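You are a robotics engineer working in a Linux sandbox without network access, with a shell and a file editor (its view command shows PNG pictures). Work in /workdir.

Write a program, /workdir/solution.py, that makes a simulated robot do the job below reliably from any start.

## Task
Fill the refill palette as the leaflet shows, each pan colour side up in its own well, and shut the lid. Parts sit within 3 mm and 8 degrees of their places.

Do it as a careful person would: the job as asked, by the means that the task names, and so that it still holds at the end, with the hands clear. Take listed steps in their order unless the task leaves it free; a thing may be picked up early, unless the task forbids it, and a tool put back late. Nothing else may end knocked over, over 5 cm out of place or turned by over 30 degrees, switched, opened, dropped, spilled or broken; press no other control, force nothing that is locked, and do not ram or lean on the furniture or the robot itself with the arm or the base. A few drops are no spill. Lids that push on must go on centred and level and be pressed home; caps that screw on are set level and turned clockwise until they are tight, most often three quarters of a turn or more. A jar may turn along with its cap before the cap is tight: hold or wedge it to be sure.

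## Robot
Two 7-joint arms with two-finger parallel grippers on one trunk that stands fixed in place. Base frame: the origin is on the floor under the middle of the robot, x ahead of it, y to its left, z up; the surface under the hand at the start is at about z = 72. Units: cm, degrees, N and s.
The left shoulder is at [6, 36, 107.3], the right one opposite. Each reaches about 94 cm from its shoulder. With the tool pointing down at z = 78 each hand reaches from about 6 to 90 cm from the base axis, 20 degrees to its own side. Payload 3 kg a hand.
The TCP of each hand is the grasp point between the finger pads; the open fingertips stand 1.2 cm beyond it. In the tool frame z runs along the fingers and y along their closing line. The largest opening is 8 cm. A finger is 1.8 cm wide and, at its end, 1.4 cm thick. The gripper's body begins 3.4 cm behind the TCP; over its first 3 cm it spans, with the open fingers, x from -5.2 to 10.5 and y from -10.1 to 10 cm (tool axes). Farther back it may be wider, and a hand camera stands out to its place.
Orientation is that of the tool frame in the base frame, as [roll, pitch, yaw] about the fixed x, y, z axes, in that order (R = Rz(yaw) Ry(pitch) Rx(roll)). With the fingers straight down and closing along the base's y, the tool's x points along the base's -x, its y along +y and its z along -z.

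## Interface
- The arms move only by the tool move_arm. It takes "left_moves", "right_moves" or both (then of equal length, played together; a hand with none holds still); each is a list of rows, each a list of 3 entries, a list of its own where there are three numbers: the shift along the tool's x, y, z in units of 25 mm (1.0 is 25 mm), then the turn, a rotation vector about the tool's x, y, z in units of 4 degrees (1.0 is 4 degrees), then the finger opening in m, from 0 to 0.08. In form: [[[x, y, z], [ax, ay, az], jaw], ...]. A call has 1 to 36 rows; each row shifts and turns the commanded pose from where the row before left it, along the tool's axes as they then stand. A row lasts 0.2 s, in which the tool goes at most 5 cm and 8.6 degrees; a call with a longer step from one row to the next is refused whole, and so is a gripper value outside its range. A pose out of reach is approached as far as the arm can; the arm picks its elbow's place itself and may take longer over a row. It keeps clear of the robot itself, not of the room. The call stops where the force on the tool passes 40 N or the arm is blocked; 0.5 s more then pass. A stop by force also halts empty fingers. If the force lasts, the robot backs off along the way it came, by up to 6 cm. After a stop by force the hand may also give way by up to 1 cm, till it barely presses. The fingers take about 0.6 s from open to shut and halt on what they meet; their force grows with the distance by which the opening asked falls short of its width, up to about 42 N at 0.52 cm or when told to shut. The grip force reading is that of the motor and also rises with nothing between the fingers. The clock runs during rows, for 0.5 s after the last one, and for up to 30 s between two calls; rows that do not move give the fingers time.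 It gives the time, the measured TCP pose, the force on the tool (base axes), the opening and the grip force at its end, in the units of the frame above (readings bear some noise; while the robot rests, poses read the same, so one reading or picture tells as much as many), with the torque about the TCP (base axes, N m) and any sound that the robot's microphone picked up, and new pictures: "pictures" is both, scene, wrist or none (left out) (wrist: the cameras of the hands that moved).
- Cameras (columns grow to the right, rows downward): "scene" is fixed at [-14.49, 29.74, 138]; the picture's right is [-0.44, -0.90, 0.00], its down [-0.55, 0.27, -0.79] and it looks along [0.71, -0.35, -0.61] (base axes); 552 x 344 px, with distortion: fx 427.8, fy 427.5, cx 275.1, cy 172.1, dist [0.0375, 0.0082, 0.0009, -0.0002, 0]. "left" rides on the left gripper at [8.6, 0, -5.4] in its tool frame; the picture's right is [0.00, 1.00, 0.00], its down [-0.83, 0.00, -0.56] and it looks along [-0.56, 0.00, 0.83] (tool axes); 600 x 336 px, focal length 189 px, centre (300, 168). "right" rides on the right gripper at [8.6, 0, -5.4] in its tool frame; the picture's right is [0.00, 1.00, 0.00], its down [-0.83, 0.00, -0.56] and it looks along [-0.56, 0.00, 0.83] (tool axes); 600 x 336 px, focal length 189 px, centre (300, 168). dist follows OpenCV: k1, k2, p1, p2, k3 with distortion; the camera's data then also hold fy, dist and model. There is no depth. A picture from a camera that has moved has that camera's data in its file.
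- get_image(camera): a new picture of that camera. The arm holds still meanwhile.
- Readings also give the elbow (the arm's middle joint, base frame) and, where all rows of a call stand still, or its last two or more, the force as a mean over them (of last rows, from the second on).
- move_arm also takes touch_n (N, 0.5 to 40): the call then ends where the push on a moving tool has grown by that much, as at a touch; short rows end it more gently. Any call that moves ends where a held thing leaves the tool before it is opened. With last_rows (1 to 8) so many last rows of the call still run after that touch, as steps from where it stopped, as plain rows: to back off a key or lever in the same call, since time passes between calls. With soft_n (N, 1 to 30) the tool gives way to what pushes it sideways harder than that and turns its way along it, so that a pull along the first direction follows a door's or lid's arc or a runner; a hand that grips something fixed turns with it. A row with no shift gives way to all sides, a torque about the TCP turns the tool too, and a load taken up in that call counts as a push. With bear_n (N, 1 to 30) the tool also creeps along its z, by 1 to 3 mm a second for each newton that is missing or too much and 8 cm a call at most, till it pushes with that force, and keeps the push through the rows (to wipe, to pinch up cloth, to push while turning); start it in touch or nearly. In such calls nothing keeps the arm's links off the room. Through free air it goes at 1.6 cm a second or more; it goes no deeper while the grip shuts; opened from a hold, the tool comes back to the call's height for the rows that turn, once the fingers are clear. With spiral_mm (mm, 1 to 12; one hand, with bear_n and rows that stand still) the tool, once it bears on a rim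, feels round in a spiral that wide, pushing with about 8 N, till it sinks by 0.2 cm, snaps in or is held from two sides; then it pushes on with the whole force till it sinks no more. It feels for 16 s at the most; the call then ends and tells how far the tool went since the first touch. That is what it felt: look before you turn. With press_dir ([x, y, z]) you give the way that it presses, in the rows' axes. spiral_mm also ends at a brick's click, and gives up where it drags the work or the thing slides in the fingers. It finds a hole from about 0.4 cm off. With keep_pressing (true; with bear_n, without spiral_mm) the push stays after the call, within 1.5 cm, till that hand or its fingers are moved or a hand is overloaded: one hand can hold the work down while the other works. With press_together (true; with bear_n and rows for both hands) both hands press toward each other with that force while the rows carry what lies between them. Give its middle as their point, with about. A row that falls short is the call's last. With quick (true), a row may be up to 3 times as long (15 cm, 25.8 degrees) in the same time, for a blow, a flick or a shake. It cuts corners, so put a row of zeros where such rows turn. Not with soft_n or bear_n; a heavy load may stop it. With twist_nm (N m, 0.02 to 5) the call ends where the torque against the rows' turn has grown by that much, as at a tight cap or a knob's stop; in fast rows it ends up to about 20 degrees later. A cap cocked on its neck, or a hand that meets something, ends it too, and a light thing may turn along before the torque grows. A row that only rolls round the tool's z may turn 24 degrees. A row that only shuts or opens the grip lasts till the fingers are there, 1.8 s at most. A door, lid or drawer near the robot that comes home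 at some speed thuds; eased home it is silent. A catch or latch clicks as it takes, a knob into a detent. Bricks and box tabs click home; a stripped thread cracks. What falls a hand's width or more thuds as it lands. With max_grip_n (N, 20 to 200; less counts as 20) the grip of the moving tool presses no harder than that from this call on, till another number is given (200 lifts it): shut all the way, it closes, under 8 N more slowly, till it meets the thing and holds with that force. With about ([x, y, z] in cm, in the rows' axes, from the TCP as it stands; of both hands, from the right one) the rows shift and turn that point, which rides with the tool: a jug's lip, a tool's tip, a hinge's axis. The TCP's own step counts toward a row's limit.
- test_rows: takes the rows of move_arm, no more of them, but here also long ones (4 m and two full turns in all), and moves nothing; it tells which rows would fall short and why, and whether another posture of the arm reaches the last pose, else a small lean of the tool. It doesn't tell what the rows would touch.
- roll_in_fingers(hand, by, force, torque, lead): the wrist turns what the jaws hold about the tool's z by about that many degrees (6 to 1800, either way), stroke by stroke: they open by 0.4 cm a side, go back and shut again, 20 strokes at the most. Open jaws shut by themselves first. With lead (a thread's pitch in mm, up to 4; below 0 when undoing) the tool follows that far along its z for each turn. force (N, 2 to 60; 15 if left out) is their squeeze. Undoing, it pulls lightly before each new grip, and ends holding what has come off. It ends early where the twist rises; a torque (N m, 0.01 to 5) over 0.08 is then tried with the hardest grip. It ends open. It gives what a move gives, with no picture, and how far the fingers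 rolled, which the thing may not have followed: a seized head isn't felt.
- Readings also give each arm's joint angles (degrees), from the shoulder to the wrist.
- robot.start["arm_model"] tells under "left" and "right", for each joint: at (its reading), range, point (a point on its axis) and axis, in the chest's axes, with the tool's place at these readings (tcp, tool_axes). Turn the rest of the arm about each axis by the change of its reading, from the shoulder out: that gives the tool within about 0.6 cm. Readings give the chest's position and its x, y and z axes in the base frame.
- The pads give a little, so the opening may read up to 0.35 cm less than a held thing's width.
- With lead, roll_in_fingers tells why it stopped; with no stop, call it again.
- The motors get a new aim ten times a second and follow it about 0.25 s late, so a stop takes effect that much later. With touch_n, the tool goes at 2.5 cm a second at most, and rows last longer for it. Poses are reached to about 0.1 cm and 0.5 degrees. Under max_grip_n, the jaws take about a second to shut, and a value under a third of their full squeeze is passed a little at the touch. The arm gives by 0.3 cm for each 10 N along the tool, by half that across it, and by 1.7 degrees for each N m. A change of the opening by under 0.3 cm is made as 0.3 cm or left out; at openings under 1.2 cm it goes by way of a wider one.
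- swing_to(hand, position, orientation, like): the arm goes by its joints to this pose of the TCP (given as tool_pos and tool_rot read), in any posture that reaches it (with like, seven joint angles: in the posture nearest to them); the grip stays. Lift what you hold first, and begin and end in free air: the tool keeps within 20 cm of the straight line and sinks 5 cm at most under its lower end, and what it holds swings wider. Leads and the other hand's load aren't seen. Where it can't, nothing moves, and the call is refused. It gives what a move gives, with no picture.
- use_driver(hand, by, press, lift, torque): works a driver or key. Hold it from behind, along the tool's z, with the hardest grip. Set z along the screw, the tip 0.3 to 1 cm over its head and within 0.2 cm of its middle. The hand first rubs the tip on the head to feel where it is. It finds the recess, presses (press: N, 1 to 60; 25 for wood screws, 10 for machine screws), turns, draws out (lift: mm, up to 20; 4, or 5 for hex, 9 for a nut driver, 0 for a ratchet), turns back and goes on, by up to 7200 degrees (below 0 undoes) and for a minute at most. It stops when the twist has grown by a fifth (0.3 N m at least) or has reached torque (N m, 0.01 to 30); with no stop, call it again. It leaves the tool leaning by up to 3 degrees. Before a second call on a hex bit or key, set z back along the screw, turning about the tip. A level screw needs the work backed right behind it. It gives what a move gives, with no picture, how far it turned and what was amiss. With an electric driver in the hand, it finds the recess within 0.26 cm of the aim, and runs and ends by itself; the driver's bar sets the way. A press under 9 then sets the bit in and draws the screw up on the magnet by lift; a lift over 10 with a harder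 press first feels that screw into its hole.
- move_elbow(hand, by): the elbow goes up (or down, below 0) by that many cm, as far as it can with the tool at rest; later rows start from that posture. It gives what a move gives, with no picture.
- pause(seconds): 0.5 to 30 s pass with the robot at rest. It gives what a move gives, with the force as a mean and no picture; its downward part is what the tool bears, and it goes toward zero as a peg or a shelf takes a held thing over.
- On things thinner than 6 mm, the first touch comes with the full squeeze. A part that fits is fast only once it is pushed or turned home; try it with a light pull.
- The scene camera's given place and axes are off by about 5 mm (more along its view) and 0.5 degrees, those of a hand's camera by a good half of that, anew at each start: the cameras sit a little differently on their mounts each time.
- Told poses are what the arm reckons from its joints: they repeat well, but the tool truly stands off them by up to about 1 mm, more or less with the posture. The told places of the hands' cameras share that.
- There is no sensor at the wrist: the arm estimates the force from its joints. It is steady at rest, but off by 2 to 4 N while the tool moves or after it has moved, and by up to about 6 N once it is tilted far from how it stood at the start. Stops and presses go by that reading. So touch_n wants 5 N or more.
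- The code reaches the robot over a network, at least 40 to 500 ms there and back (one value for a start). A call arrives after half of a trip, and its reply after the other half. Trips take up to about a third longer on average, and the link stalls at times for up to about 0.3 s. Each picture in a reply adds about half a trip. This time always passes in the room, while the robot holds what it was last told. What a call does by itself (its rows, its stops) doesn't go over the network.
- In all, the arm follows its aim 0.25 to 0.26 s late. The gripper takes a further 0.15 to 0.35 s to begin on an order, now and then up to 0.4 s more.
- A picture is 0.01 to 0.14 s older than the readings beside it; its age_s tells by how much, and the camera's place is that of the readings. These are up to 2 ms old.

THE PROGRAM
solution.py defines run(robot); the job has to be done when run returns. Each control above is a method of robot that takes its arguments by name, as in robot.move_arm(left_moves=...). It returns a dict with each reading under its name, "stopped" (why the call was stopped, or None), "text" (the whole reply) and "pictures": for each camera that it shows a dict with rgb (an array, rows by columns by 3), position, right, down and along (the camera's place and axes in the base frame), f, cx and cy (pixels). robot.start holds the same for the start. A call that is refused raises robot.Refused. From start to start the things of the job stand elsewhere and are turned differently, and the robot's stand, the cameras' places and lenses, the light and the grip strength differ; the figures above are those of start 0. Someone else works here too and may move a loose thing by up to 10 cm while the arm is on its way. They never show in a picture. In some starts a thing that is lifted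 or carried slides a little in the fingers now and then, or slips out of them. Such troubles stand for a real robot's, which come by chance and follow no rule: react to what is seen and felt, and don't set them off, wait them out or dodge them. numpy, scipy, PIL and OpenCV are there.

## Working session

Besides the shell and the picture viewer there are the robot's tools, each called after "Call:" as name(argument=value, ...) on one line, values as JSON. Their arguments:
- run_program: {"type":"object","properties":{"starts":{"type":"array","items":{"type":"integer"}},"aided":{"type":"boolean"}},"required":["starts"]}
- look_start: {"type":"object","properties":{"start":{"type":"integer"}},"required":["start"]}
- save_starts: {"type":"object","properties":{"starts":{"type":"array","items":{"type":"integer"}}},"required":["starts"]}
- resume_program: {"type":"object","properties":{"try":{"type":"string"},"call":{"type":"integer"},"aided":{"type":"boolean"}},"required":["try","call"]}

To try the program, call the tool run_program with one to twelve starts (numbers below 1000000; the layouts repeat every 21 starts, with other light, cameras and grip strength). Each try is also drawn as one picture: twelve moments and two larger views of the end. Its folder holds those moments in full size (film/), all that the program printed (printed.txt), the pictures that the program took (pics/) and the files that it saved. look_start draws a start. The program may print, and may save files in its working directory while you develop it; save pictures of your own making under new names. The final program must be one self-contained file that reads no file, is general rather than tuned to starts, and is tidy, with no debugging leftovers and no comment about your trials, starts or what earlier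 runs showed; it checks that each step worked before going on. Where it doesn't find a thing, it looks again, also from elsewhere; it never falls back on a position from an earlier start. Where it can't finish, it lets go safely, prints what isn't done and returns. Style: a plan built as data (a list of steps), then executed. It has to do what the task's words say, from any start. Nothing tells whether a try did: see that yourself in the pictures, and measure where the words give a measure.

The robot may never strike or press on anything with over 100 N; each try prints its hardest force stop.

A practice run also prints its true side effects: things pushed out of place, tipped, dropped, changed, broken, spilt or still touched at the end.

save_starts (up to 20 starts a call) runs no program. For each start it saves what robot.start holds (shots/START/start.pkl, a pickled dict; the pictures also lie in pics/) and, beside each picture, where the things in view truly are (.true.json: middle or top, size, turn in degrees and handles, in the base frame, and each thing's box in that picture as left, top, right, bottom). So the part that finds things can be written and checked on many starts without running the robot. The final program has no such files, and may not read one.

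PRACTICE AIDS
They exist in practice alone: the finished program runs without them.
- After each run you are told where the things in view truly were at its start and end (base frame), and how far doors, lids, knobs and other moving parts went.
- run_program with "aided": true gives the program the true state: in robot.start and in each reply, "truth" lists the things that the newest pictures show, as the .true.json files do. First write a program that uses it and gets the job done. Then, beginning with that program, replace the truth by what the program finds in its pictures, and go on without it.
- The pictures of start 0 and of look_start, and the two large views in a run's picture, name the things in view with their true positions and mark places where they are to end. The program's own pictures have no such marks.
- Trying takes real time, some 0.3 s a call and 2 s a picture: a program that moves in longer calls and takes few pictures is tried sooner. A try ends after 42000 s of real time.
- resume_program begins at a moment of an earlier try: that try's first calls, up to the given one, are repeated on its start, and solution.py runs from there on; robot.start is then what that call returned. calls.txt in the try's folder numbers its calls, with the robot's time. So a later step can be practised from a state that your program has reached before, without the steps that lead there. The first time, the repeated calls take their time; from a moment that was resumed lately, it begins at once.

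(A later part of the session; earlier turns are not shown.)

```bash
cd /workdir && cat src/p3.py src/p4.py src/p5.py
```

```text
# -------------------------------------------------------------- the arm's room
#
# A pose of a hand is (x, y, z, heading, tilt): the TCP, the heading of the side
# that bears the camera, and how far that side is raised.


def tool_axes(poses):
    poses = np.asarray(poses, float)
    return turned("z", poses[..., 3]) @ np.diag([1.0, -1, -1]) @ turned("y", poses[..., 4])


def rods(*parts):
    """Balls (x, y, z, radius) along rods that are given as (end, end, radius)."""
    balls = []
    for a, b, radius in parts:
        count = int(np.ceil(np.linalg.norm(np.subtract(b, a)) / max(radius, 0.9))) + 1
        balls += [(*point, radius) for point in np.linspace(a, b, count)]
    return np.array(balls)


HAND_BALLS = rods(
    ((0, -8.2, -5.5), (0, 8.2, -5.5), 2.1), ((0, -8.2, -8.2), (0, 8.2, -8.2), 2.1),
    *[((x, y, -4.3), (x, y, -9.4), 1.0) for x in (-1.2, 1.2) for y in (-9.3, 9.3)],
    *[((-4.6, -1.2, z), (-4.6, 1.2, z), 0.65) for z in (-4.8, -6.0, -7.2)],
    ((2, 0, -7), (8, 0, -6.6), 1.3), ((9.4, -0.4, -6.3), (9.4, 0.4, -6.3), 1.9),
    ((0, 0, -13), (0, 0, -23), 4.7), ((-3, 3, -13.2), (-4.4, 4.4, -13.2), 2.9))
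FINGER_BALLS = rods(*[((x, y, 0.85), (x, y, -0.8), 0.35) for x in (-0.55, 0.55) for y in (0.35, 1.1)],
                    ((0, 1.0, -1.4), (0, 1.7, -3.0), 1.0))


SWIVEL = 13.0         # how far the elbow may swing out of the arm's upright plane
ELBOW_LIMIT = -36.5   # a wall runs close along the robot's right side
WALL = Box.spanning(np.zeros(3), np.eye(3), (-60, -90, 0), (140, -48, 200))


class Arm:
    """What an arm reaches and where its links are, with the elbow up."""

    def __init__(self, name, start):
        model = start["arm_model"][name]
        joints = np.array(model["point"], float)
        self.name = name
        self.side = 1 if name == "left" else -1
        self.shoulder = joints[0] + start["chest position"]
        self.model = (np.array(model["at"], float), np.vstack([joints, model["tcp"]]) + start["chest position"],
                      unit(np.array(model["axis"], float)))
        self.upper, self.lower, _ = np.linalg.norm(joints[[3, 4, 6]] - joints[[0, 3, 4]], axis=1)
        across = np.cross(model["axis"][5], model["axis"][6])
        self.offset = abs((joints[6] - joints[4]) @ across)
        self.stem = abs((model["tcp"] - joints[4]) @ model["axis"][6])
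        self.crook = np.arccos(abs(unit(joints[4] - joints[3]) @ model["axis"][4]))
        self.roll_range = model["range"][6]
        self.rest = np.array([34.0, self.side * 35.0, 114.0, 180.0, 0.0])
        self.mishaps = []   # poses that did not work out

    def misgivings(self, poses):
        """An extra cost for poses like those that did not work out."""
        return sum(8.0 * (effort(poses, mishap) < HOVER + 1.5) for mishap in self.mishaps)

    def chain(self, postures):
        """For rows of joint angles: the elbow, its swivel out of the arm's upright plane, and the Jacobian."""
        angles, points, axes = self.model
        points, axes = np.tile(points, (len(postures), 1, 1)), np.tile(axes, (len(postures), 1, 1))
        for k, angle in enumerate((postures - angles).T):
            turn = Rotation.from_rotvec(-axes[:, k] * angle[:, None], degrees=True).as_matrix()
            points[:, k + 1:] = (points[:, k + 1:] - points[:, k, None]) @ turn + points[:, k, None]
            axes[:, k + 1:] = axes[:, k + 1:] @ turn
        line, elbow = unit(points[:, 4] - self.shoulder), points[:, 3] - self.shoulder
        up = unit([0, 0, 1] - line * line[:, 2:])
        swivel = np.degrees(np.arctan2(self.side * (np.cross(up, line) * elbow).sum(1), (up * elbow).sum(1)))
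        jacobian = np.concatenate([np.cross(axes, points[:, 7:] - points[:, :7]) / 100, axes], 2).transpose(0, 2, 1)
        return points[:, 3], swivel, jacobian

    def swivelled(self, posture, swivels):
        """The postures that leave the tool where it is, with the elbow at these swivels."""
        postures = np.tile(posture, (len(swivels), 1))
        for _ in range(25):
            _, swivel, jacobian = self.chain(postures)
            idle = np.linalg.svd(jacobian)[2][:, -1]
            rate = self.chain(postures + idle)[1] - swivel
            postures += idle * np.clip((swivels - swivel) / rate, -4, 4)[:, None]
        return postures

    def elbow_strain(self, postures, poses):
        """For each posture and each row, how far the elbow will be from where it belongs; over 1 is too far."""
        axes = tool_axes(poses)
        turns = Rotation.from_matrix(axes[1:] @ axes[:-1].transpose(0, 2, 1)).as_rotvec()
        strains = []
        for twist in np.c_[np.diff(poses[:, :3], axis=0) / 100, turns]:
            for _ in range(2):
                elbow, swivel, jacobian = self.chain(postures)
                postures = postures + np.degrees(np.linalg.pinv(jacobian) @ twist) / 2
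            strains.append(np.maximum(np.abs(swivel) / SWIVEL, 1 - (elbow[:, 1] - ELBOW_LIMIT) / 4))
        return np.transpose(strains)

    def links(self, poses, axes):
        """Balls along the wrist and the forearm, and by how many degrees (or the like) each pose is within reach."""
        down = axes[..., 2]
        knuckle = poses[:, :3] - self.stem * down
        level = unit((knuckle - self.shoulder) * [1, 1, 0])
        forearm = unit(level + [0, 0, -0.3])
        for _ in range(4):
            aim = forearm + 0.25 * level + [0, 0, 0.12]
            outward = unit(aim - (aim * down).sum(-1, keepdims=True) * down)
            wrist = knuckle - self.offset * outward
            span = np.linalg.norm(wrist - self.shoulder, axis=-1, keepdims=True)
            line = (wrist - self.shoulder) / span
            bend = self.crook + np.arccos(np.clip(
                (self.lower ** 2 + span ** 2 - self.upper ** 2) / (2 * self.lower * span), -1, 1))
            forearm = line * np.cos(bend) - unit([0, 0, 1] - line * line[:, 2:]) * np.sin(bend)
        expected = poses[:, 3] - 180 - np.degrees(np.arctan2(level[:, 1], level[:, 0]))
        roll = np.degrees(np.arctan2(-(outward * axes[..., 1]).sum(-1), -(outward * axes[..., 0]).sum(-1)))
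        roll = self.side * (expected + wrap(roll - expected))
        pitch = np.degrees(np.arctan2((forearm * outward).sum(-1), (forearm * down).sum(-1)))
        slack = np.min([roll - self.roll_range[0] - 10, self.roll_range[1] - 10 - roll, pitch, 160 - pitch,
                        (self.upper + self.lower - 0.5 - span[:, 0]) * 8, (span[:, 0] - 27) * 4,
                        ((outward * level).sum(-1) - 0.3) * 100], 0)
        centres = []
        for twist in np.radians([-20, 0, 20]):   # the elbow may stand a little to one side
            out = outward * np.cos(twist) + np.cross(outward, down) * np.sin(twist)
            wrist, bulge = knuckle - self.offset * out, np.cross(out, down)
            centres += [wrist + k * bulge for k in (0, 4, 8)] + [wrist + 4 * out]
            centres += [wrist - k * forearm + max(0, 7 - k / 4) * bulge for k in (6, 12, 18, 24, 30)]
        self.expected_roll = roll  #DBG
        return np.stack(centres, 1), 5.2, slack

    def check(self, poses, boxes, opening, load=(), least=0.0):
        """For each pose the clearance to the boxes and the joints' slack; with less than `least` it is out of reach."""
        poses = np.atleast_2d(poses)
        fingers = FINGER_BALLS + [0, opening / 2, 0, -0.35]   # the camera guides the fingers closely
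        balls = np.vstack([HAND_BALLS, fingers, fingers * [1, -1, 1, 1], np.reshape(load, (-1, 4))])
        axes = tool_axes(poses)
        links, thickness, slack = self.links(poses, axes)
        centres = np.concatenate([poses[:, None, :3] + balls[:, :3] @ axes.transpose(0, 2, 1), links], 1)
        radii = np.r_[balls[:, 3], np.full(links.shape[1], thickness)]
        low, high = (centres - radii[:, None]).min(1), (centres + radii[:, None]).max(1)
        body = np.r_[:len(HAND_BALLS), len(balls):len(radii)]
        room = np.minimum((centres[:, body, 2] - radii[body]).min(1) - TABLE, 5.0)
        for box in boxes:
            extent = np.abs(box.axes) @ box.half + 5.0
            near = (slack > least) & (low < box.middle + extent).all(1) & (high > box.middle - extent).all(1)
            if near.any():
                room[near] = np.minimum(room[near], (box.distance(centres[near]) - radii).min(1))
        return np.where(slack > least, room, -np.inf), slack


def effort(a, b):
    """How far it is from pose to pose, with turns counted as the hand's ends feel them."""
    change = np.asarray(b) - a
    return np.linalg.norm(change[..., :3], axis=-1) + 0.2 * np.linalg.norm(change[..., 3:], axis=-1)


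def between(a, b, step):
    return np.linspace(a, b, int(np.ceil(effort(a, b) / step)) + 1)


def find_way(room, start, goal, carry_height=None):
    """Poses that lead from start to goal, with `room(poses)` left all along; None if there are none.

    With a carry height, the way keeps to it where it can, so that what slips out has no far way to fall.
    """
    dice = np.random.default_rng(0)
    ends = np.array([start, goal], float)
    end_room = np.maximum(room(ends), -3.0) - 0.25

    def passable(a, b, margin, levels=8):
        """For pairs of poses, by halving; only close to an end in a tight place may the way be as tight."""
        a, b = np.broadcast_arrays(np.atleast_2d(a), np.atleast_2d(b))
        free = np.ones(len(a), bool)
        for parts in 2 ** np.arange(1, levels + 1):
            unsure = free & (effort(a, b) > 0.6 * parts)
            if unsure.any():
                shares = np.arange(1, parts, 2)[:, None] / parts
                poses = (a[unsure, None] + shares * (b - a)[unsure, None]).reshape(-1, 5)
                need = np.minimum((end_room + 0.08 * effort(poses[:, None], ends)).min(1), margin)
                free[unsure] = (room(poses) > need).reshape(-1, len(shares)).all(1)
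        return free

    def cost(a, b):
        rise = 0 if carry_height is None else np.maximum((a[..., 2] + b[..., 2]) / 2 - carry_height, 0)
        return (effort(a, b) + 4 * (a != b).any(-1)) * (1 + rise / 3)

    if passable(start, goal, 1.5):
        return [goal]
    for count, margin in ((200, 1.5), (600, 0.7)):
        near = dice.integers(2, size=count)
        shares = dice.random((count, 2)) * (dice.random((count, 2)) < 0.4)
        nodes = ends[near] + shares[:, [0, 0, 0, 1, 1]] * (ends[1 - near] - ends[near])
        nodes[:, :2] += dice.normal(size=(count, 2)) * dice.choice([0, 3, 10, 18], (count, 1))
        nodes[:, 2] = np.minimum(nodes[:, 2] + dice.choice([0, 0, 0, 3, 8, 14, 20, 26], count), 116)
        nodes[:, 3] += dice.normal(size=count) * dice.choice([0, 0, 0, 40], count)
        nodes = nodes[room(nodes) > margin + 0.3]
        firsts, lasts = (np.vstack([end, nodes[passable(end, nodes, margin)]]) for end in ends)
        totals = cost(start, firsts)[:, None] + cost(firsts[:, None], lasts) + cost(lasts, goal)
        ranks = np.unique(np.geomspace(1, totals.size, 8 * count).astype(int)) - 1
        for batch in np.array_split(np.argsort(totals, axis=None)[ranks], 8):
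            a, b = firsts[batch // len(lasts)], lasts[batch % len(lasts)]
            for k in np.nonzero(passable(a, b, margin, 3))[0]:
                if passable(a[k], b[k], margin):
                    way = [start, a[k], b[k], goal]
                    return [pose for before, pose in zip(way, way[1:]) if (pose != before).any()]
    return None
# ---------------------------------------------------------------------- grasps

HOVER = 3.7        # height of a carried part's hand over its grasp
BITE = 0.42        # how far the fingers reach down a part that goes into a well
FETCH_BITE = 0.72  # the same for a part that is only moved on the table
ROOM = 0.55        # the least clearance at a grasp
FEELING = [(0, 0), (0.13, 0), (-0.13, 0), (0, 0.13), (0, -0.13), (0.26, 0), (-0.26, 0),
           (0.13, 0.13), (-0.13, -0.13), (0.13, -0.13), (-0.13, 0.13), (0.4, 0), (-0.4, 0)]


@dataclass(frozen=True)
class Grip:
    """How the fingers sit on a part."""
    tilt: float
    shift: float    # of the TCP toward the camera's side
    bite: float

    def poses(self, tops, headings):
        """The hand's poses on a part whose top's middle is at `tops`."""
        tops, heading = np.broadcast_arrays(np.asarray(tops, float)[..., :3], np.asarray(headings, float)[..., None])
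        heading, tilt = heading[..., 0], np.radians(self.tilt)
        tcp = tops + turned("z", heading) @ [self.shift, 0, 1.2 * np.cos(tilt) + 0.9 * abs(np.sin(tilt)) - self.bite]
        return np.concatenate([tcp, heading[..., None], np.full_like(heading, self.tilt)[..., None]], -1)

    def load(self, shape):
        """Balls, in the tool's frame, around a part that is held like this."""
        x, y = np.subtract(shape.half, 0.4)
        balls = rods(*[((-x, side * y, -0.5), (x, side * y, -0.5), 0.5) for side in (-1, 1)])
        pose = self.poses(np.zeros(3), 0)
        return np.c_[(balls[:, :3] - pose[:3]) @ tool_axes(pose), balls[:, 3]]


@dataclass
class Move:
    """One way to take a part and bring it somewhere."""
    cost: float
    hand: Arm
    grip: Grip
    skew: float       # of the jaws against the part's sides
    source: np.ndarray
    target: np.ndarray


@dataclass
class Hold:
    """A part in the fingers."""
    well: Well
    move: Move
    spot: np.ndarray    # relative to the hand


SEATING_GRIPS = [Grip(tilt, shift, BITE) for tilt, shift in (
    (0, 0), (0, 0.4), (-4, 0.4), (-8, 0.4), (-6, 0), (6, 0), (12, 0))]
FETCH_GRIPS = [Grip(tilt, 0, FETCH_BITE) for tilt in (0, -10, -18, 10, 20, 28, 35, 42, 50, 58)]
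STRAY_GRIPS = [Grip(tilt, 0, bite) for tilt in (0, -8, 10, 20, 35) for bite in (0.8, 0.6, 0.45, 0.3)]


def raised(poses, by=HOVER):
    return poses + np.array([0, 0, by, 0, 0])


def headings_on(period, yaw):
    """All headings that differ from the yaw by whole periods; without a period, every 15 degrees."""
    period = period or 15.0
    return np.arange(yaw % period - 180, 420, period)


def opening_for(shape, skew=0.0):
    """How wide the jaws come down around a part."""
    skew = np.radians(abs(skew))
    return 2 * (shape.half[1] * np.cos(skew) + min(shape.half[0], 1.3) * np.sin(skew)) + 1.1


def grasp_costs(arm, poses, boxes, opening):
    """What speaks against coming straight down to each pose; infinite where it cannot be done."""
    room, slack = arm.check(poses, boxes, opening)
    for lift in (HOVER / 2, HOVER):
        usable = room > ROOM
        if usable.any():
            above = arm.check(raised(poses[usable], lift), boxes, opening)
            room[usable], slack[usable] = np.minimum((room[usable], slack[usable]), above)
    costs = 6 / np.clip(room, ROOM, 2.5) + np.maximum(15 - slack, 0) / 4
    return np.where(room > ROOM, costs + arm.misgivings(poses), np.inf)

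# ------------------------------------------------------------------- the hands


GUARD = 8.0    # the push, in N, at which a hand stops where it may meet something


class Trouble(Exception):
    """A step did not go as planned."""


class Slipped(Trouble):
    """A well's part has left the fingers near a place."""

    def __init__(self, well, place):
        super().__init__("the part slipped out")
        self.well, self.place = well, place


class Hand(Arm):
    """One arm of the robot, with its gripper and its camera."""

    def __init__(self, name, robot):
        super().__init__(name, robot.start)
        self.robot = robot
        self.mount = np.zeros(6)
        self.calibrated = False
        self.jaw = 8.0
        self.hold = None
        self.note(robot.start)

    def note(self, reading):
        self.reading = reading
        self.axes = Rotation.from_euler("xyz", reading[f"{self.name}_tool_rot"], degrees=True).as_matrix()
        self.width = reading[f"{self.name}_width"]
        tcp = np.array(reading[f"{self.name}_tool_pos"], float)
        outward = np.degrees(np.arctan2(*(tcp - self.shoulder)[1::-1]))
        about = 180 + outward + self.side * reading[f"{self.name}_joint angles"][6]
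        heading = np.degrees(np.arctan2(self.axes[0, 1], -self.axes[1, 1]))
        self.pose = np.array([*tcp, about + wrap(heading - about), np.degrees(np.arcsin(self.axes[2, 0]))])
        if self.hold and (self.width < 0.4 or "left the tool" in (reading["stopped"] or "")):
            well, self.hold = self.hold.well, None
            log('SLIP', well.name, self.pose, reading['stopped'], reading['time_s'])  #DBG
            raise Slipped(well, at_height(self.pose, DECK))

    def play(self, poses, **options):
        """Go through poses that lie one row apart. Returns why the arm stopped, if it did."""
        tcps = np.vstack([self.pose, *poses])[:, :3]
        axes = np.concatenate([self.axes[None], tool_axes(poses)])
        shifts = np.einsum("nij,ni->nj", axes[:-1], np.diff(tcps, axis=0)) / 2.5
        turns = Rotation.from_matrix(axes[:-1].transpose(0, 2, 1) @ axes[1:]).as_rotvec(degrees=True) / 4
        rows = [[shift, turn, self.jaw / 100] for shift, turn in zip(shifts.tolist(), turns.tolist())]
        for first in range(0, len(rows), 36):
            self.note(self.robot.move_arm(**{f"{self.name}_moves": rows[first:first + 36]}, **options))
            if self.reading["stopped"]:
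                break
        log('play', self.name, len(rows), self.pose, 'err', self.pose - poses[-1], self.width, self.reading[self.name + '_wrist_force'], self.reading['stopped'], 't', self.reading['time_s'], 'sw', self.chain(np.array([self.reading[self.name + '_joint angles']]))[1][0], 'ey', self.reading[self.name + '_elbow'][1], 'twist', self.links(self.pose[None], self.axes[None]) and self.reading[self.name + '_joint angles'][6] - self.expected_roll[0], [l for l in self.reading['text'].splitlines() if 'sound' in l or 'hear' in l] or '')  #DBG
        return self.reading["stopped"]

    def straight(self, goal, step=1.0, **options):
        return self.play(np.vstack([between(self.pose, goal, step)[1:-1], goal]), **options)

    def lead(self, goal, step=1.0, **options):
        """Go straight to a pose where nothing should be in the way."""
        self.expect_free(self.straight(goal, step, **options))

    def expect_free(self, stopped):
        if stopped:
            raise Trouble(f"the {self.name} hand was stopped: {stopped}")

    def settle(self, goal, tolerance):
        """Take out what friction in the joints has left over."""
        for _ in range(3):
            if effort(self.pose, goal) < tolerance:
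                break
            self.lead(goal, touch_n=GUARD)

    def travel(self, goal, boxes, opening=None):
        """Go to a pose around the boxes, slowly where they are near."""
        widest = self.width if opening is None else max(self.width, opening)
        load = self.hold.move.grip.load(self.hold.well.shape) if self.hold else ()
        least = min(self.check([self.pose, goal], [], widest)[1].min() - 2, 0)

        def room(poses):
            return self.check(poses, boxes, widest, load, least)[0]

        way = find_way(room, self.pose, goal, min(self.pose[2], goal[2]) if self.hold else None)
        if way is None:
            self.mishaps.append(goal)
            raise Trouble(f"the {self.name} hand finds no way")
        log('way', np.array(way).round(1).tolist())  #DBG
        poses = []
        for a, b in zip([self.pose] + way, way):
            fine = between(a, b, 0.2)
            pace = np.clip(1.5 * ndimage.minimum_filter1d(room(fine), 41), 1.0, 3.0 if self.hold else 4.2)
            rows = np.maximum(effort(a, b) / pace, np.abs(b - a)[3:].sum() / 7.5)
            clock = np.r_[0, np.cumsum(rows[1:] / (len(fine) - 1))] if len(fine) > 1 else np.zeros(1)
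            shares = np.interp(np.linspace(0, clock[-1], int(clock[-1]) + 2), clock, np.linspace(0, 1, len(fine)))
            poses += [a + share * (b - a) for share in shares[1:]] + [b]
        if opening is not None:
            self.jaw = opening
        while poses:
            count = self.mind_elbow(poses)
            self.expect_free(self.play(np.array(poses[:count])))
            poses = poses[count:]
        self.settle(goal, 0.5)
        if effort(self.pose, goal) > 1.0:
            self.mishaps.append(goal)
            raise Trouble(f"the {self.name} hand fell short")

    def mind_elbow(self, poses):
        """Set the elbow so that it stays where it belongs along these rows. Returns for how many it will."""
        now = np.array(self.reading[f"{self.name}_joint angles"], float)
        postures, poses = now[None], np.vstack([self.pose, poses])
        strains = self.elbow_strain(postures, poses)
        if strains.max() > 1:
            postures = np.vstack([now, self.swivelled(now, np.linspace(-0.9, 0.9, 7) * SWIVEL)])
            strains = self.elbow_strain(postures, poses)
        lasting = np.cumprod(strains <= 1, axis=1).sum(1)
        best = np.argmax(lasting - np.minimum(strains.max(1), 3) / 4)
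        if best:
            log('elbow', self.chain(postures)[1].round(1), lasting, strains.max(1), best, postures[best] - now)  #DBG
            before = self.pose  #DBG
            self.note(self.robot.swing_to(hand=self.name, position=self.reading[f"{self.name}_tool_pos"],
                                          orientation=self.reading[f"{self.name}_tool_rot"],
                                          like=postures[best].tolist()))
            log('swung', self.pose - before, self.reading[self.name + '_joint angles'] - postures[best], self.reading['stopped'], self.reading['time_s'])  #DBG
            self.expect_free(self.reading["stopped"])
            self.lead(poses[0]) if effort(self.pose, poses[0]) > 0.6 else None  #DBG
        return max(lasting[best], 4)

    def set_jaws(self, opening):
        """Open or shut the fingers and wait for them; 0 grips gently."""
        self.jaw = opening
        for _ in range(3):
            before = self.width
            self.note(self.robot.move_arm(**{f"{self.name}_moves": [[[0, 0, 0], [0, 0, 0], opening / 100]] * 4},
                                          max_grip_n=20))
            log('jaws', opening, self.width, self.reading[self.name + '_grasp_force'], self.reading['stopped'], self.pose)  #DBG
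            gripping = opening == 0 and self.reading[f"{self.name}_grasp_force"] > 14
            if gripping or abs(self.width - opening) < 0.15 or abs(self.width - before) < 0.03:
                break

    def look(self, spare=0.0):
        """A new view; `spare` uncovers that much more between the fingers."""
        picture = self.robot.get_image(camera=self.name)["pictures"][self.name]
        return View(picture, self.width + spare, self.mount)

    def from_world(self, spot):
        """A level thing's spot relative to the hand."""
        return np.r_[(spot[:3] - self.pose[:3]) @ self.axes, spot[3] - self.pose[3]]

    def to_world(self, held):
        return np.r_[self.pose[:3] + self.axes @ held[:3], held[3] + self.pose[3]]


def looking(target, headings, tilt, distance):
    """Poses whose camera has the target at that distance, in the free part of its picture."""
    poses = np.array([(0, 0, 0, heading, tilt) for heading in headings], float)
    poses[:, :3] = target[:3] - tool_axes(poses) @ (CAMERA + distance * unit(CAMERA_AXES @ [0, -0.15, 1]))
    return poses
```

```bash
cd /workdir && cat src/p6.py src/p7.py
```

```text
# --------------------------------------------------------------------- the job

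# Where the left hand takes its first pictures, above everything on the table.
SURVEY = np.array([(38, 20, 102, 180, 20), (38, -4, 102, 180, 20), (56, -4, 102, 160, 20), (58, 16, 102, 100, 15),
                   (72, 26, 102, 10, 32), (82, 6, 102, -15, 32), (76, -12, 102, -30, 32)], float)
SURVEY_SHIFTS = np.array([(0, 0, 0, 0, 0), (-4, 5, 0, 25, 0), (-3, -3, 1, -20, 0)])   # to look from elsewhere
WORK_MIDDLE, WORK_HALF = np.array([58.0, 8.0]), np.array([38.0, 44.0])
TIPPED = 55.0    # the lid's angle while parts are fetched from behind it
LEVEL = np.eye(3)
ORIGIN = np.zeros(3)
ARM_MOUNT = Box.spanning(ORIGIN, LEVEL, (-10, -55, 60), (19, 55, 74.5))
UNSEEN = Box.spanning(ORIGIN, LEVEL, (20, -80, TABLE), (130, 80, 98.5))


class Job:
    def __init__(self, robot):
        self.robot = robot
        self.hands = [Hand("left", robot), Hand("right", robot)]
        self.active = self.hands[0]
        self.palette = self.lid = self.light = self.leaflet = None
        self.lid_open = 0.0
        self.clutter = []
        self.loose = {}      # well -> spot of its part
        self.lost = {}       # well -> where its part was before it was lost from sight
        self.seated = set()
        self.surveys = 0
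        self.safe_places = []   # places that are known to be on the table

    # ------------------------------------------------------------ moving about

    def part_box(self, well, spot):
        return Box.standing(spot, well.shape.half)

    def well_spot(self, well, palette=None):
        """Where the top of a seated part is."""
        palette = self.palette if palette is None else palette
        return spot_in(palette, well.place, palette[2] + well.shape.height)

    def astray(self, well):
        """Whether a loose part rests on something other than the bare table."""
        return well in self.loose and self.loose[well][2] > TABLE + well.shape.height + 0.01

    def tray_boxes(self, exact=False):
        """The tray as one block or, for fingers that have to come down on it, piece by piece."""
        if exact:
            return [Box.standing(at_height(self.palette, DECK - 0.25), TRAY)] + [
                self.part_box(well, self.well_spot(well) - (0, 0, 0.15, 0)) for well in self.seated]
        return [Box.standing(at_height(self.palette, FLOOR + 1.0 if self.seated else DECK), TRAY)]

    def obstacles(self, hand, but=None, lid=None, tray=True):
        """All that a hand has to keep clear of, `but` one well's part."""
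        other = -hand.side
        boxes = [WALL, ARM_MOUNT, Box.spanning(ORIGIN, LEVEL, (0, other * 35 - 12, 112), (42, other * 35 + 12, 150))]
        if self.lid is None:
            return boxes + [UNSEEN]
        boxes += self.clutter + [self.part_box(well, spot) for well, spot in self.loose.items() if well is not but]
        if lid is not False:
            boxes += lid_boxes(self.palette, self.lid if lid is None else lid)
        return boxes + self.upright() + (self.tray_boxes(self.astray(but)) if tray else [])

    def go(self, hand, pose, opening=None, but=None):
        if hand is not self.active:
            self.active.travel(self.active.rest, self.obstacles(self.active), 8.0)
            self.active = hand
        hand.travel(pose, self.obstacles(hand, but), opening)

    def raise_hands(self):
        for hand in sorted(self.hands, key=lambda hand: hand.pose[0]):
            hand.lead(np.r_[hand.pose[:2], max(hand.pose[2], 110), hand.pose[3:]], 3.0)
            hand.travel(hand.rest, [WALL, UNSEEN], 8.0)

    # ----------------------------------------------------------------- looking

    def vantages(self, hand, target, distances, tilts=(0, 15, 30)):
        """Free poses from which a hand's camera sees the target past the lid, the nearest first."""
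        headings = np.arange(-120, 420, 15)
        poses = np.vstack([looking(target, headings, tilt, distance) for distance in distances for tilt in tilts])
        room, slack = hand.check(poses, self.obstacles(hand), 8.0)
        cameras = poses[:, :3] + tool_axes(poses) @ CAMERA
        sight = lid_box(self.palette, self.lid).distance(np.linspace(target[:3], cameras, 40)[3:]).min(0)
        return poses[(room > 2.2) & (slack > 5) & (sight > 1.0) & (poses[:, 2] > TABLE + 5)]

    def look_around(self, target, count):
        """Views of a target from headings that lie apart, taken with the working hand if it can."""
        options = [(hand, self.vantages(hand, target, (17, 21, 26), (0, 15, 30)))
                   for hand in sorted(self.hands, key=lambda hand: hand is not self.active)]
        hand, poses = max(options, key=lambda option: min(len(np.unique(option[1][:, 3] % 360)), 10))
        views, headings = [], []
        while len(poses) and len(views) < count:
            alike = sum(np.maximum(80 - np.abs(wrap(poses[:, 3] - heading)), 0) for heading in headings)
            pose = poses[np.argmin(effort(hand.pose, poses) / 2 + poses[:, 2] + poses[:, 4] / 2 + alike / 2)]
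            self.go(hand, pose, 8.0)
            views.append(hand.look())
            headings.append(pose[3])
            poses = poses[np.abs(wrap(poses[:, 3] - pose[3])) > 20]
        if not views:
            raise Trouble("no hand gets a view of it")
        return views

    def calibrate_hand(self, hand, views=()):
        """Find how a hand's camera sits, from near views of the palette at headings far apart."""
        views = list(views)
        poses = self.vantages(hand, self.palette, (16, 19, 23, 28), (0, 15))
        if len(poses):
            low, high = poses[:, 3].min(), poses[:, 3].max()
            spare = max(high - low - 200, 0) / 2
            wanted = sorted(np.linspace(low + spare, high - spare, 4), reverse=hand.pose[3] > (low + high) / 2)
            for heading in wanted:
                self.go(hand, poses[np.argmin(np.abs(poses[:, 3] - heading) / 3 + poses[:, 2])], 8.0)
                views.append(hand.look())
        result = calibrate(views, self.palette, hand.mount, self.seated)
        log('calibrate', hand.name, result)  #DBG
        if result is None:
            raise Trouble("the palette's chips do not show")
        self.palette, hand.mount = result
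        hand.calibrated = True
        return views

    def calibrate_right_hand(self):
        self.find_palette_again(self.look_around(self.palette, 1))
        self.calibrate_hand(self.hands[1])

    def upright(self):
        """The leaflet, as a list of boxes."""
        return [] if self.leaflet is None else [leaflet_box(self.leaflet, 20.0)]

    def sight_parts(self, views, middle, half, shapes=(SQUARE, ROUND, STICK)):
        """Finds on the table; what only shows through the lid's pane counts for less."""
        finds = []
        for lid, discount in (([lid_box(self.palette, self.lid)], 0), (lid_boxes(self.palette, self.lid)[1:], 0.15)):
            clear = [view.without(self.upright() + lid) for view in views]
            finds += [replace(find, score=find.score - discount)
                      for find in search_parts(clear, middle, half, self.light, TABLE, shapes)]
        solid = self.upright() + self.tray_boxes() + [ARM_MOUNT]
        return [find for find in finds if min(box.distance(find.spot[:3]) for box in solid) > 0.4]

    def note_lid(self, views):
        lid = find_lid(views, self.palette, self.light)
        if lid is None:
            raise Trouble("the lid is not to be seen")
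        self.lid, self.lid_open = lid, max(lid, self.lid_open)

    def take_stock(self, views):
        """Work out from these views where the lid, the leaflet, the loose parts and other things stand."""
        self.light = tray_light(views, self.palette)
        self.note_lid(views)
        self.leaflet = find_leaflet([view.without(lid_boxes(self.palette, self.lid)[1:]) for view in views],
                                    self.light, self.palette)
        found = assign_parts(self.sight_parts(views, WORK_MIDDLE, WORK_HALF),
                             [well for well in WELLS if well not in self.seated])
        self.loose = {well: find.spot for well, find in found.items()}
        flat = self.tray_boxes() + [self.part_box(well, spot) for well, spot in self.loose.items()]
        known = flat + self.upright() + [lid_box(self.palette, self.lid)]
        self.clutter = find_clutter([view.without(known) for view in views], self.light, flat)
        self.safe_places += [spot[:2] for spot in self.loose.values()]
        log('found', self.palette, self.lid, self.leaflet, len(self.clutter), {w.name[:3]: (f.spot.round(1).tolist(), round(f.score, 2), round(f.mismatch(w.colour), 2)) for w, f in found.items()})  #DBG

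    def survey(self):
        """Find the palette, its lid, the parts and what else stands on the table."""
        hand, views = self.hands[0], []
        self.surveys += 1
        for pose in SURVEY + SURVEY_SHIFTS[(self.surveys - 1) % len(SURVEY_SHIFTS)]:
            self.go(hand, pose, 8.0)
            views.append(hand.look())
        palette, fit = spot_palette(views, WORK_MIDDLE, WORK_HALF - 12, range(0, 360, 3), self.seated)
        log('survey', palette, fit)  #DBG
        if fit < 0.5:
            raise Trouble("the palette is not to be seen")
        self.palette = spot_palette(views, palette, (1, 1), palette[3] + np.arange(-2, 2.1, 0.5), self.seated)[0]
        self.take_stock(views)
        for spot in sorted(self.loose.values(), key=lambda spot: -apart(spot, hand.shoulder)):
            if apart(spot, hand.shoulder) > 70 and all(apart(spot, view.position) > 17 for view in views):
                outward = unit(spot[:2] - hand.shoulder[:2])
                pose = np.r_[hand.shoulder[:2] + 86 * outward, 102, bearing(outward), 32]
                if hand.check(pose, self.obstacles(hand), 8.0)[0] > 2:
                    self.go(hand, pose)
                    views.append(hand.look())
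        if not hand.calibrated:
            views = self.calibrate_hand(hand, views)
        keep('survey', views)  #DBG
        self.take_stock(views)

    def find_palette_again(self, views, reach=12):
        turns = np.arange(-3 * reach, 3 * reach + 1, 2)
        palette, fit = spot_palette(views, self.palette, (reach, reach), self.palette[3] + turns, self.seated)
        log('palette again', palette, palette - self.palette, fit)  #DBG
        if fit < 0.5:
            raise Trouble("the palette is not to be seen")
        if apart(palette, self.palette) > 0.4 or abs(palette[3] - self.palette[3]) > 2:
            self.palette = palette

    def locate(self, views, well, middle, half):
        """The spot and the slant of a part that may lie on anything within `half` of `middle`, or None."""
        shape = well.shape
        views = [view.without(self.upright() + lid_boxes(self.palette, self.lid)[1:]) for view in views]
        finds = [find for base in (TABLE, FLOOR, DECK, FLOOR + 1.0)
                 for find in search_parts(views, middle, (half, half), self.light, base, (shape,))
                 if base == TABLE or self.tray_boxes()[0].distance(find.spot[:3]) < 2.0]
        others = {**self.loose, **{other: self.well_spot(other) for other in self.seated}}
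        finds = [find for find in finds if find.mismatch(well.colour) < 0.45 and not any(
            apart(find.spot, spot) < 1.5 and find.mismatch(other.colour) <= find.mismatch(well.colour)
            for other, spot in others.items())]
        best, most = None, 0.25
        for find in sorted(finds, key=lambda find: find.mismatch(well.colour) - find.score)[:6]:
            spot, slant, fit = fit_askew(views, shape, find.spot)
            log('candidate', find.spot, find.score, find.mismatch(well.colour), spot, slant, fit)  #DBG
            if fit - find.mismatch(well.colour) > most:
                best, most = (spot, slant), fit - find.mismatch(well.colour)
        return best

    def note_part(self, well, spot, slant):
        """Take note of a part as seated, as level on the table, or as astray."""
        top, level = self.well_spot(well), TABLE + well.shape.height
        if apart(spot, top) < 0.5 and spot[2] < top[2] + 0.25 and slant < 7:
            self.seated.add(well)
        elif spot[2] < level + 0.3 and slant < 8:
            self.loose[well] = at_height(spot, level)
        else:
            self.loose[well] = at_height(spot, max(spot[2], level + 0.1))

    def lose(self, well, place):
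        self.loose.pop(well, None)
        self.seated.discard(well)
        self.lost[well] = place

    def find_again(self, well):
        """Look for a lost part: about the place where it was, then all over the table, then on the tray."""
        place = self.lost[well]
        found = self.locate(self.look_around(place, 3), well, place, 13)
        del self.lost[well]
        if found is None:
            self.survey()
            if well in self.loose:
                return
            found = self.locate(self.look_around(self.palette, 4), well, self.palette, 17)
        log('FOUND', well.name, found)  #DBG
        if found is None:
            raise Trouble(f"the {well.name} is not to be seen")
        self.note_part(well, *found)

    # ---------------------------------------------------------- choosing moves

    def picks(self, well, spot, hand, grip, skew=0.0, lid=None):
        """The poses at which a hand can take a part from a spot, and their costs."""
        poses = grip.poses(spot, headings_on(well.shape.period, spot[3] + skew))
        costs = grasp_costs(hand, poses, self.obstacles(hand, well, lid), opening_for(well.shape, skew))
        return poses[np.isfinite(costs)], costs[np.isfinite(costs)]

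    def seatings(self, well, lid=None):
        """The ways to set a part into its well; the fingers come down on the sides where its neighbours leave room."""
        spot, moves = self.well_spot(well), []
        headings = headings_on(180, spot[3] + (0 if well.shape is STICK else 90))
        for hand in self.hands:
            for rank, grip in enumerate(SEATING_GRIPS):
                poses = grip.poses(spot, headings)
                costs = grasp_costs(hand, poses, self.obstacles(hand, well, lid, tray=False), opening_for(well.shape))
                moves += [Move(cost + 0.8 * rank + 4 * (hand is not self.active), hand, grip, 0.0, None, pose)
                          for pose, cost in zip(poses, costs) if np.isfinite(cost)]
        return sorted(moves, key=lambda move: move.cost)

    def direct_move(self, well, spot, seatings, lid=None):
        """The best way to take a part from a spot straight to its well; None if there is none."""
        best = None
        for seating in seatings:
            if best is not None and seating.cost + 2.4 > best.cost:
                break
            for pose, cost in zip(*self.picks(well, spot, seating.hand, seating.grip, lid=lid)):
                cost += seating.cost + abs(pose[3] - seating.target[3]) / 60
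                if best is None or cost < best.cost:
                    best = replace(seating, cost=cost, source=pose)
        return best

    def fetchings(self, well, lid=None):
        """The ways to take a part from where it lies, whatever the hand's lean, the best first."""
        grips, skews = FETCH_GRIPS, {SQUARE: (0, -8, 8, 45), ROUND: (0,), STICK: (0, -12, 12)}[well.shape]
        if self.astray(well):
            grips, skews = STRAY_GRIPS, skews[:3]
        return sorted((Move(cost + abs(grip.tilt) / 12 + abs(skew) ** 0.5 / 2 + 20 * abs(grip.bite - FETCH_BITE),
                            hand, grip, skew, pose, None)
                       for hand in self.hands for grip in grips for skew in skews
                       for pose, cost in zip(*self.picks(well, self.loose[well], hand, grip, skew, lid))),
                      key=lambda move: move.cost)

    def free_places(self, well):
        """Places on the table with room for a part and the fingers, the nearest to that part first."""
        corners = to_world(self.palette, TRAY * [(1, 1), (1, -1), (-1, 1), (-1, -1)])[:, :2]
        sides = ConvexHull(np.vstack([self.safe_places, corners])).equations
        places = grid(WORK_HALF, 2.0).reshape(-1, 2) + WORK_MIDDLE
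        places = places[(places @ sides[:, :2].T + sides[:, 2]).max(1) < -1.0]
        places = np.c_[places, np.full(len(places), TABLE + well.shape.height)]
        room = np.min([box.distance(places) for box in self.obstacles(self.active, well)], 0)
        places = places[room > max(well.shape.half[0] + 1.0, 3.6)]
        return places[np.argsort(np.linalg.norm(places - self.loose[well][:3], axis=1))]

    def staging_move(self, well, lid):
        """The best way to move an awkward part to a place from which it can go into its well."""
        seatings, places, best = self.seatings(well, lid), self.free_places(well), None
        for fetching in self.fetchings(well)[:4]:
            hand, grip = fetching.hand, fetching.grip
            turns = np.array([0, -20, 20, -40, 40, -70, 70])
            poses = grip.poses(places[:, None], fetching.source[3] + turns).reshape(-1, 5)
            costs = grasp_costs(hand, poses, self.obstacles(hand, well), opening_for(well.shape, fetching.skew))
            costs += fetching.cost + effort(fetching.source, poses) / 6 + apart_all(poses, self.palette) / 8
            for k in np.argsort(costs)[:240:6]:
                if not costs[k] + 5 < (np.inf if best is None else best.cost):
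                    break
                spot = np.r_[places[k // len(turns)], poses[k, 3] - (45 if fetching.skew == 45 else 0)]
                onward = self.direct_move(well, spot, seatings, lid)
                if onward and (best is None or costs[k] + onward.cost - seatings[0].cost + 2.6 < best.cost):
                    best = replace(fetching, cost=costs[k] + onward.cost - seatings[0].cost + 2.6, target=poses[k])
        return best

    # ---------------------------------------------------------- handling parts

    def sight_part(self, hand, well, move):
        """Look at a part from its hover. Returns the pose at which to grip it."""
        expected = self.loose[well]
        spot = fit_part(hand.look(), well.shape, expected, 0.7, 10.0)
        if spot is None:
            self.lose(well, expected)
            raise Trouble("it was not where it had been")
        self.loose[well] = spot
        pose = move.grip.poses(spot, move.source[3] + wrap(spot[3] - expected[3], well.shape.period))
        if np.isinf(grasp_costs(hand, pose[None], self.obstacles(hand, well), opening_for(well.shape, move.skew))):
            raise Trouble("it lay otherwise than it had seemed")
        return pose

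    def take(self, well, move):
        """Grip a part and lift it."""
        hand, shape, astray = move.hand, well.shape, self.astray(well)
        opening = opening_for(shape, move.skew)
        self.go(hand, raised(move.source), opening)
        pose = move.source if astray else self.sight_part(hand, well, move)
        spot = self.loose[well]
        hand.lead(raised(pose, 1.0))
        hand.settle(raised(pose, 1.0), 0.12)
        met = hand.straight(pose, 0.3, touch_n=GUARD)
        if met:
            hand.straight(raised(hand.pose, 0.15))
        if hand.pose[2] < pose[2] + move.grip.bite - 0.2:
            hand.set_jaws(0.0)
        width = 2 * shape.half[1] * (1.38 if move.skew == 45 else 1)
        if abs(hand.width - width + 0.05) > 0.3:
            hand.mishaps.append(pose)
            hand.set_jaws(opening)
            self.lose(well, spot)
            raise Trouble("the fingers did not get it squarely")
        log('held', hand.from_world(spot), hand.pose - pose, met)  #DBG
        hand.hold = Hold(well, move, hand.from_world(spot) * [1, 0, 1, 0] - [0, 0, 0, 45 * (move.skew == 45)])
        hand.lead(raised(pose))

    def sight_held(self, hand):
        """Measure how far along the fingers a part has come to sit. Returns the view, less that part."""
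        view, shape = hand.look(1.2), hand.hold.well.shape
        seen = fit_part(view, shape, hand.to_world(hand.hold.spot), 0.7, 0.0)
        if seen is not None:
            slide = hand.from_world(seen) - hand.hold.spot
            log('held now', hand.from_world(seen), slide)  #DBG
            hand.hold.spot[:3] += slide[:3] * (0.5 if abs(slide[0]) < 0.15 else 1.0)
        part = hand.to_world(hand.hold.spot)
        return view.without([Box.spanning(part[:3], turned("z", part[3]),
                                          (*-np.array(shape.half), -shape.height), (*shape.half, 0))])

    def let_go(self, hand, opening):
        hand.hold = None
        hand.set_jaws(opening)
        hand.straight(raised(hand.pose))

    def set_down(self, hand, pose):
        """Put the held part on the table."""
        well, skew = hand.hold.well, hand.hold.move.skew
        self.go(hand, raised(pose), but=well)
        if not hand.straight(raised(pose, 1.0), touch_n=GUARD):
            hand.straight(raised(pose, -0.3), 0.25, touch_n=6)
        spot = hand.to_world(hand.hold.spot)
        self.let_go(hand, opening_for(well.shape, skew))
        self.loose[well] = at_height(spot, TABLE + well.shape.height)
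        if spot[2] > self.loose[well][2] + 0.4:
            self.lose(well, spot)

    def stage(self, well, lid):
        """Move a part to a handier place on the table."""
        move = self.staging_move(well, lid)
        if move is None:
            raise Trouble(f"no hand can get at the {well.name}")
        log('STAGE', well.name, move.hand.name, move.grip, move.skew, move.source, move.target, move.cost)  #DBG
        self.take(well, move)
        self.set_down(move.hand, move.target)

    def sits(self, view, well):
        """Whether this view shows a part down in the well."""
        top = self.well_spot(well)
        seen = fit_part(view, well.shape, top)
        log('sits', well.name, seen is not None and (to_local(top, seen), seen[3] - top[3]))  #DBG
        return seen is not None and apart(seen, top) < 0.3

    def feel_into_well(self, hand, pose):
        """Lower the held part to a pose; where it lands on the well's rim, try again a little to each side."""
        for x, y in FEELING:
            aim = pose + np.r_[turned("z", pose[3]) @ (x, y, 0), 0, 0]
            hand.lead(raised(aim, 0.8), touch_n=GUARD)
            hand.settle(raised(aim, 0.8), 0.08)
            hand.straight(raised(aim, -0.25), 0.2, touch_n=6)
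            log('down', hand.pose - aim, (x, y))  #DBG
            if hand.pose[2] < aim[2] + 0.2:
                return
            hand.straight(raised(hand.pose, 0.4))
        raise Trouble("it does not go into its well")

    def seat(self, well, move):
        """Take a part to its well and set it in."""
        log('SEAT', well.name, move.hand.name, move.grip, move.source, move.target, move.cost)  #DBG
        hand, shape = move.hand, well.shape
        self.take(well, move)
        self.go(hand, raised(move.target), but=well)
        view = self.sight_held(hand)
        palette = fit_palette(view, self.palette, [w for w in WELLS if w not in self.seated], well)
        if palette is None:
            self.find_palette_again([view])
            raise Trouble("the palette is not where it was")
        self.palette = at_height(palette, FLOOR)
        top, held = self.well_spot(well, palette), hand.hold.spot
        pose = np.r_[0, 0, 0, hand.pose[3] + wrap(top[3] - hand.to_world(held)[3], shape.period), hand.pose[4]]
        pose[:3] = top[:3] - tool_axes(pose) @ held[:3]
        self.feel_into_well(hand, pose)
        self.let_go(hand, 2 * shape.half[1] + 0.3 + 0.5 * (shape is STICK))
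        del self.loose[well]
        self.seated.add(well)
        if not self.sits(hand.look(), well):
            self.lose(well, top)

    def fill(self, well):
        """Bring one part into its well, by way of other places if need be."""
        for _ in range(8):
            if well not in {*self.loose, *self.lost, *self.seated}:
                self.lose(well, self.palette)
            strays = [other for other in self.loose if self.astray(other)]
            if self.lost:
                self.find_again(next(iter(self.lost)))
            elif strays:
                self.stage(strays[0], self.lid_open)
            elif well in self.seated:
                return
            elif self.lid < self.lid_open - 2:
                self.swing_lid(self.lid_open)
            elif move := self.direct_move(well, self.loose[well], self.seatings(well)):
                self.seat(well, move)
            elif self.hindered(well):
                self.clear_behind_lid()
            else:
                self.stage(well, self.lid)
        raise Trouble("it does not get nearer to its well")
```

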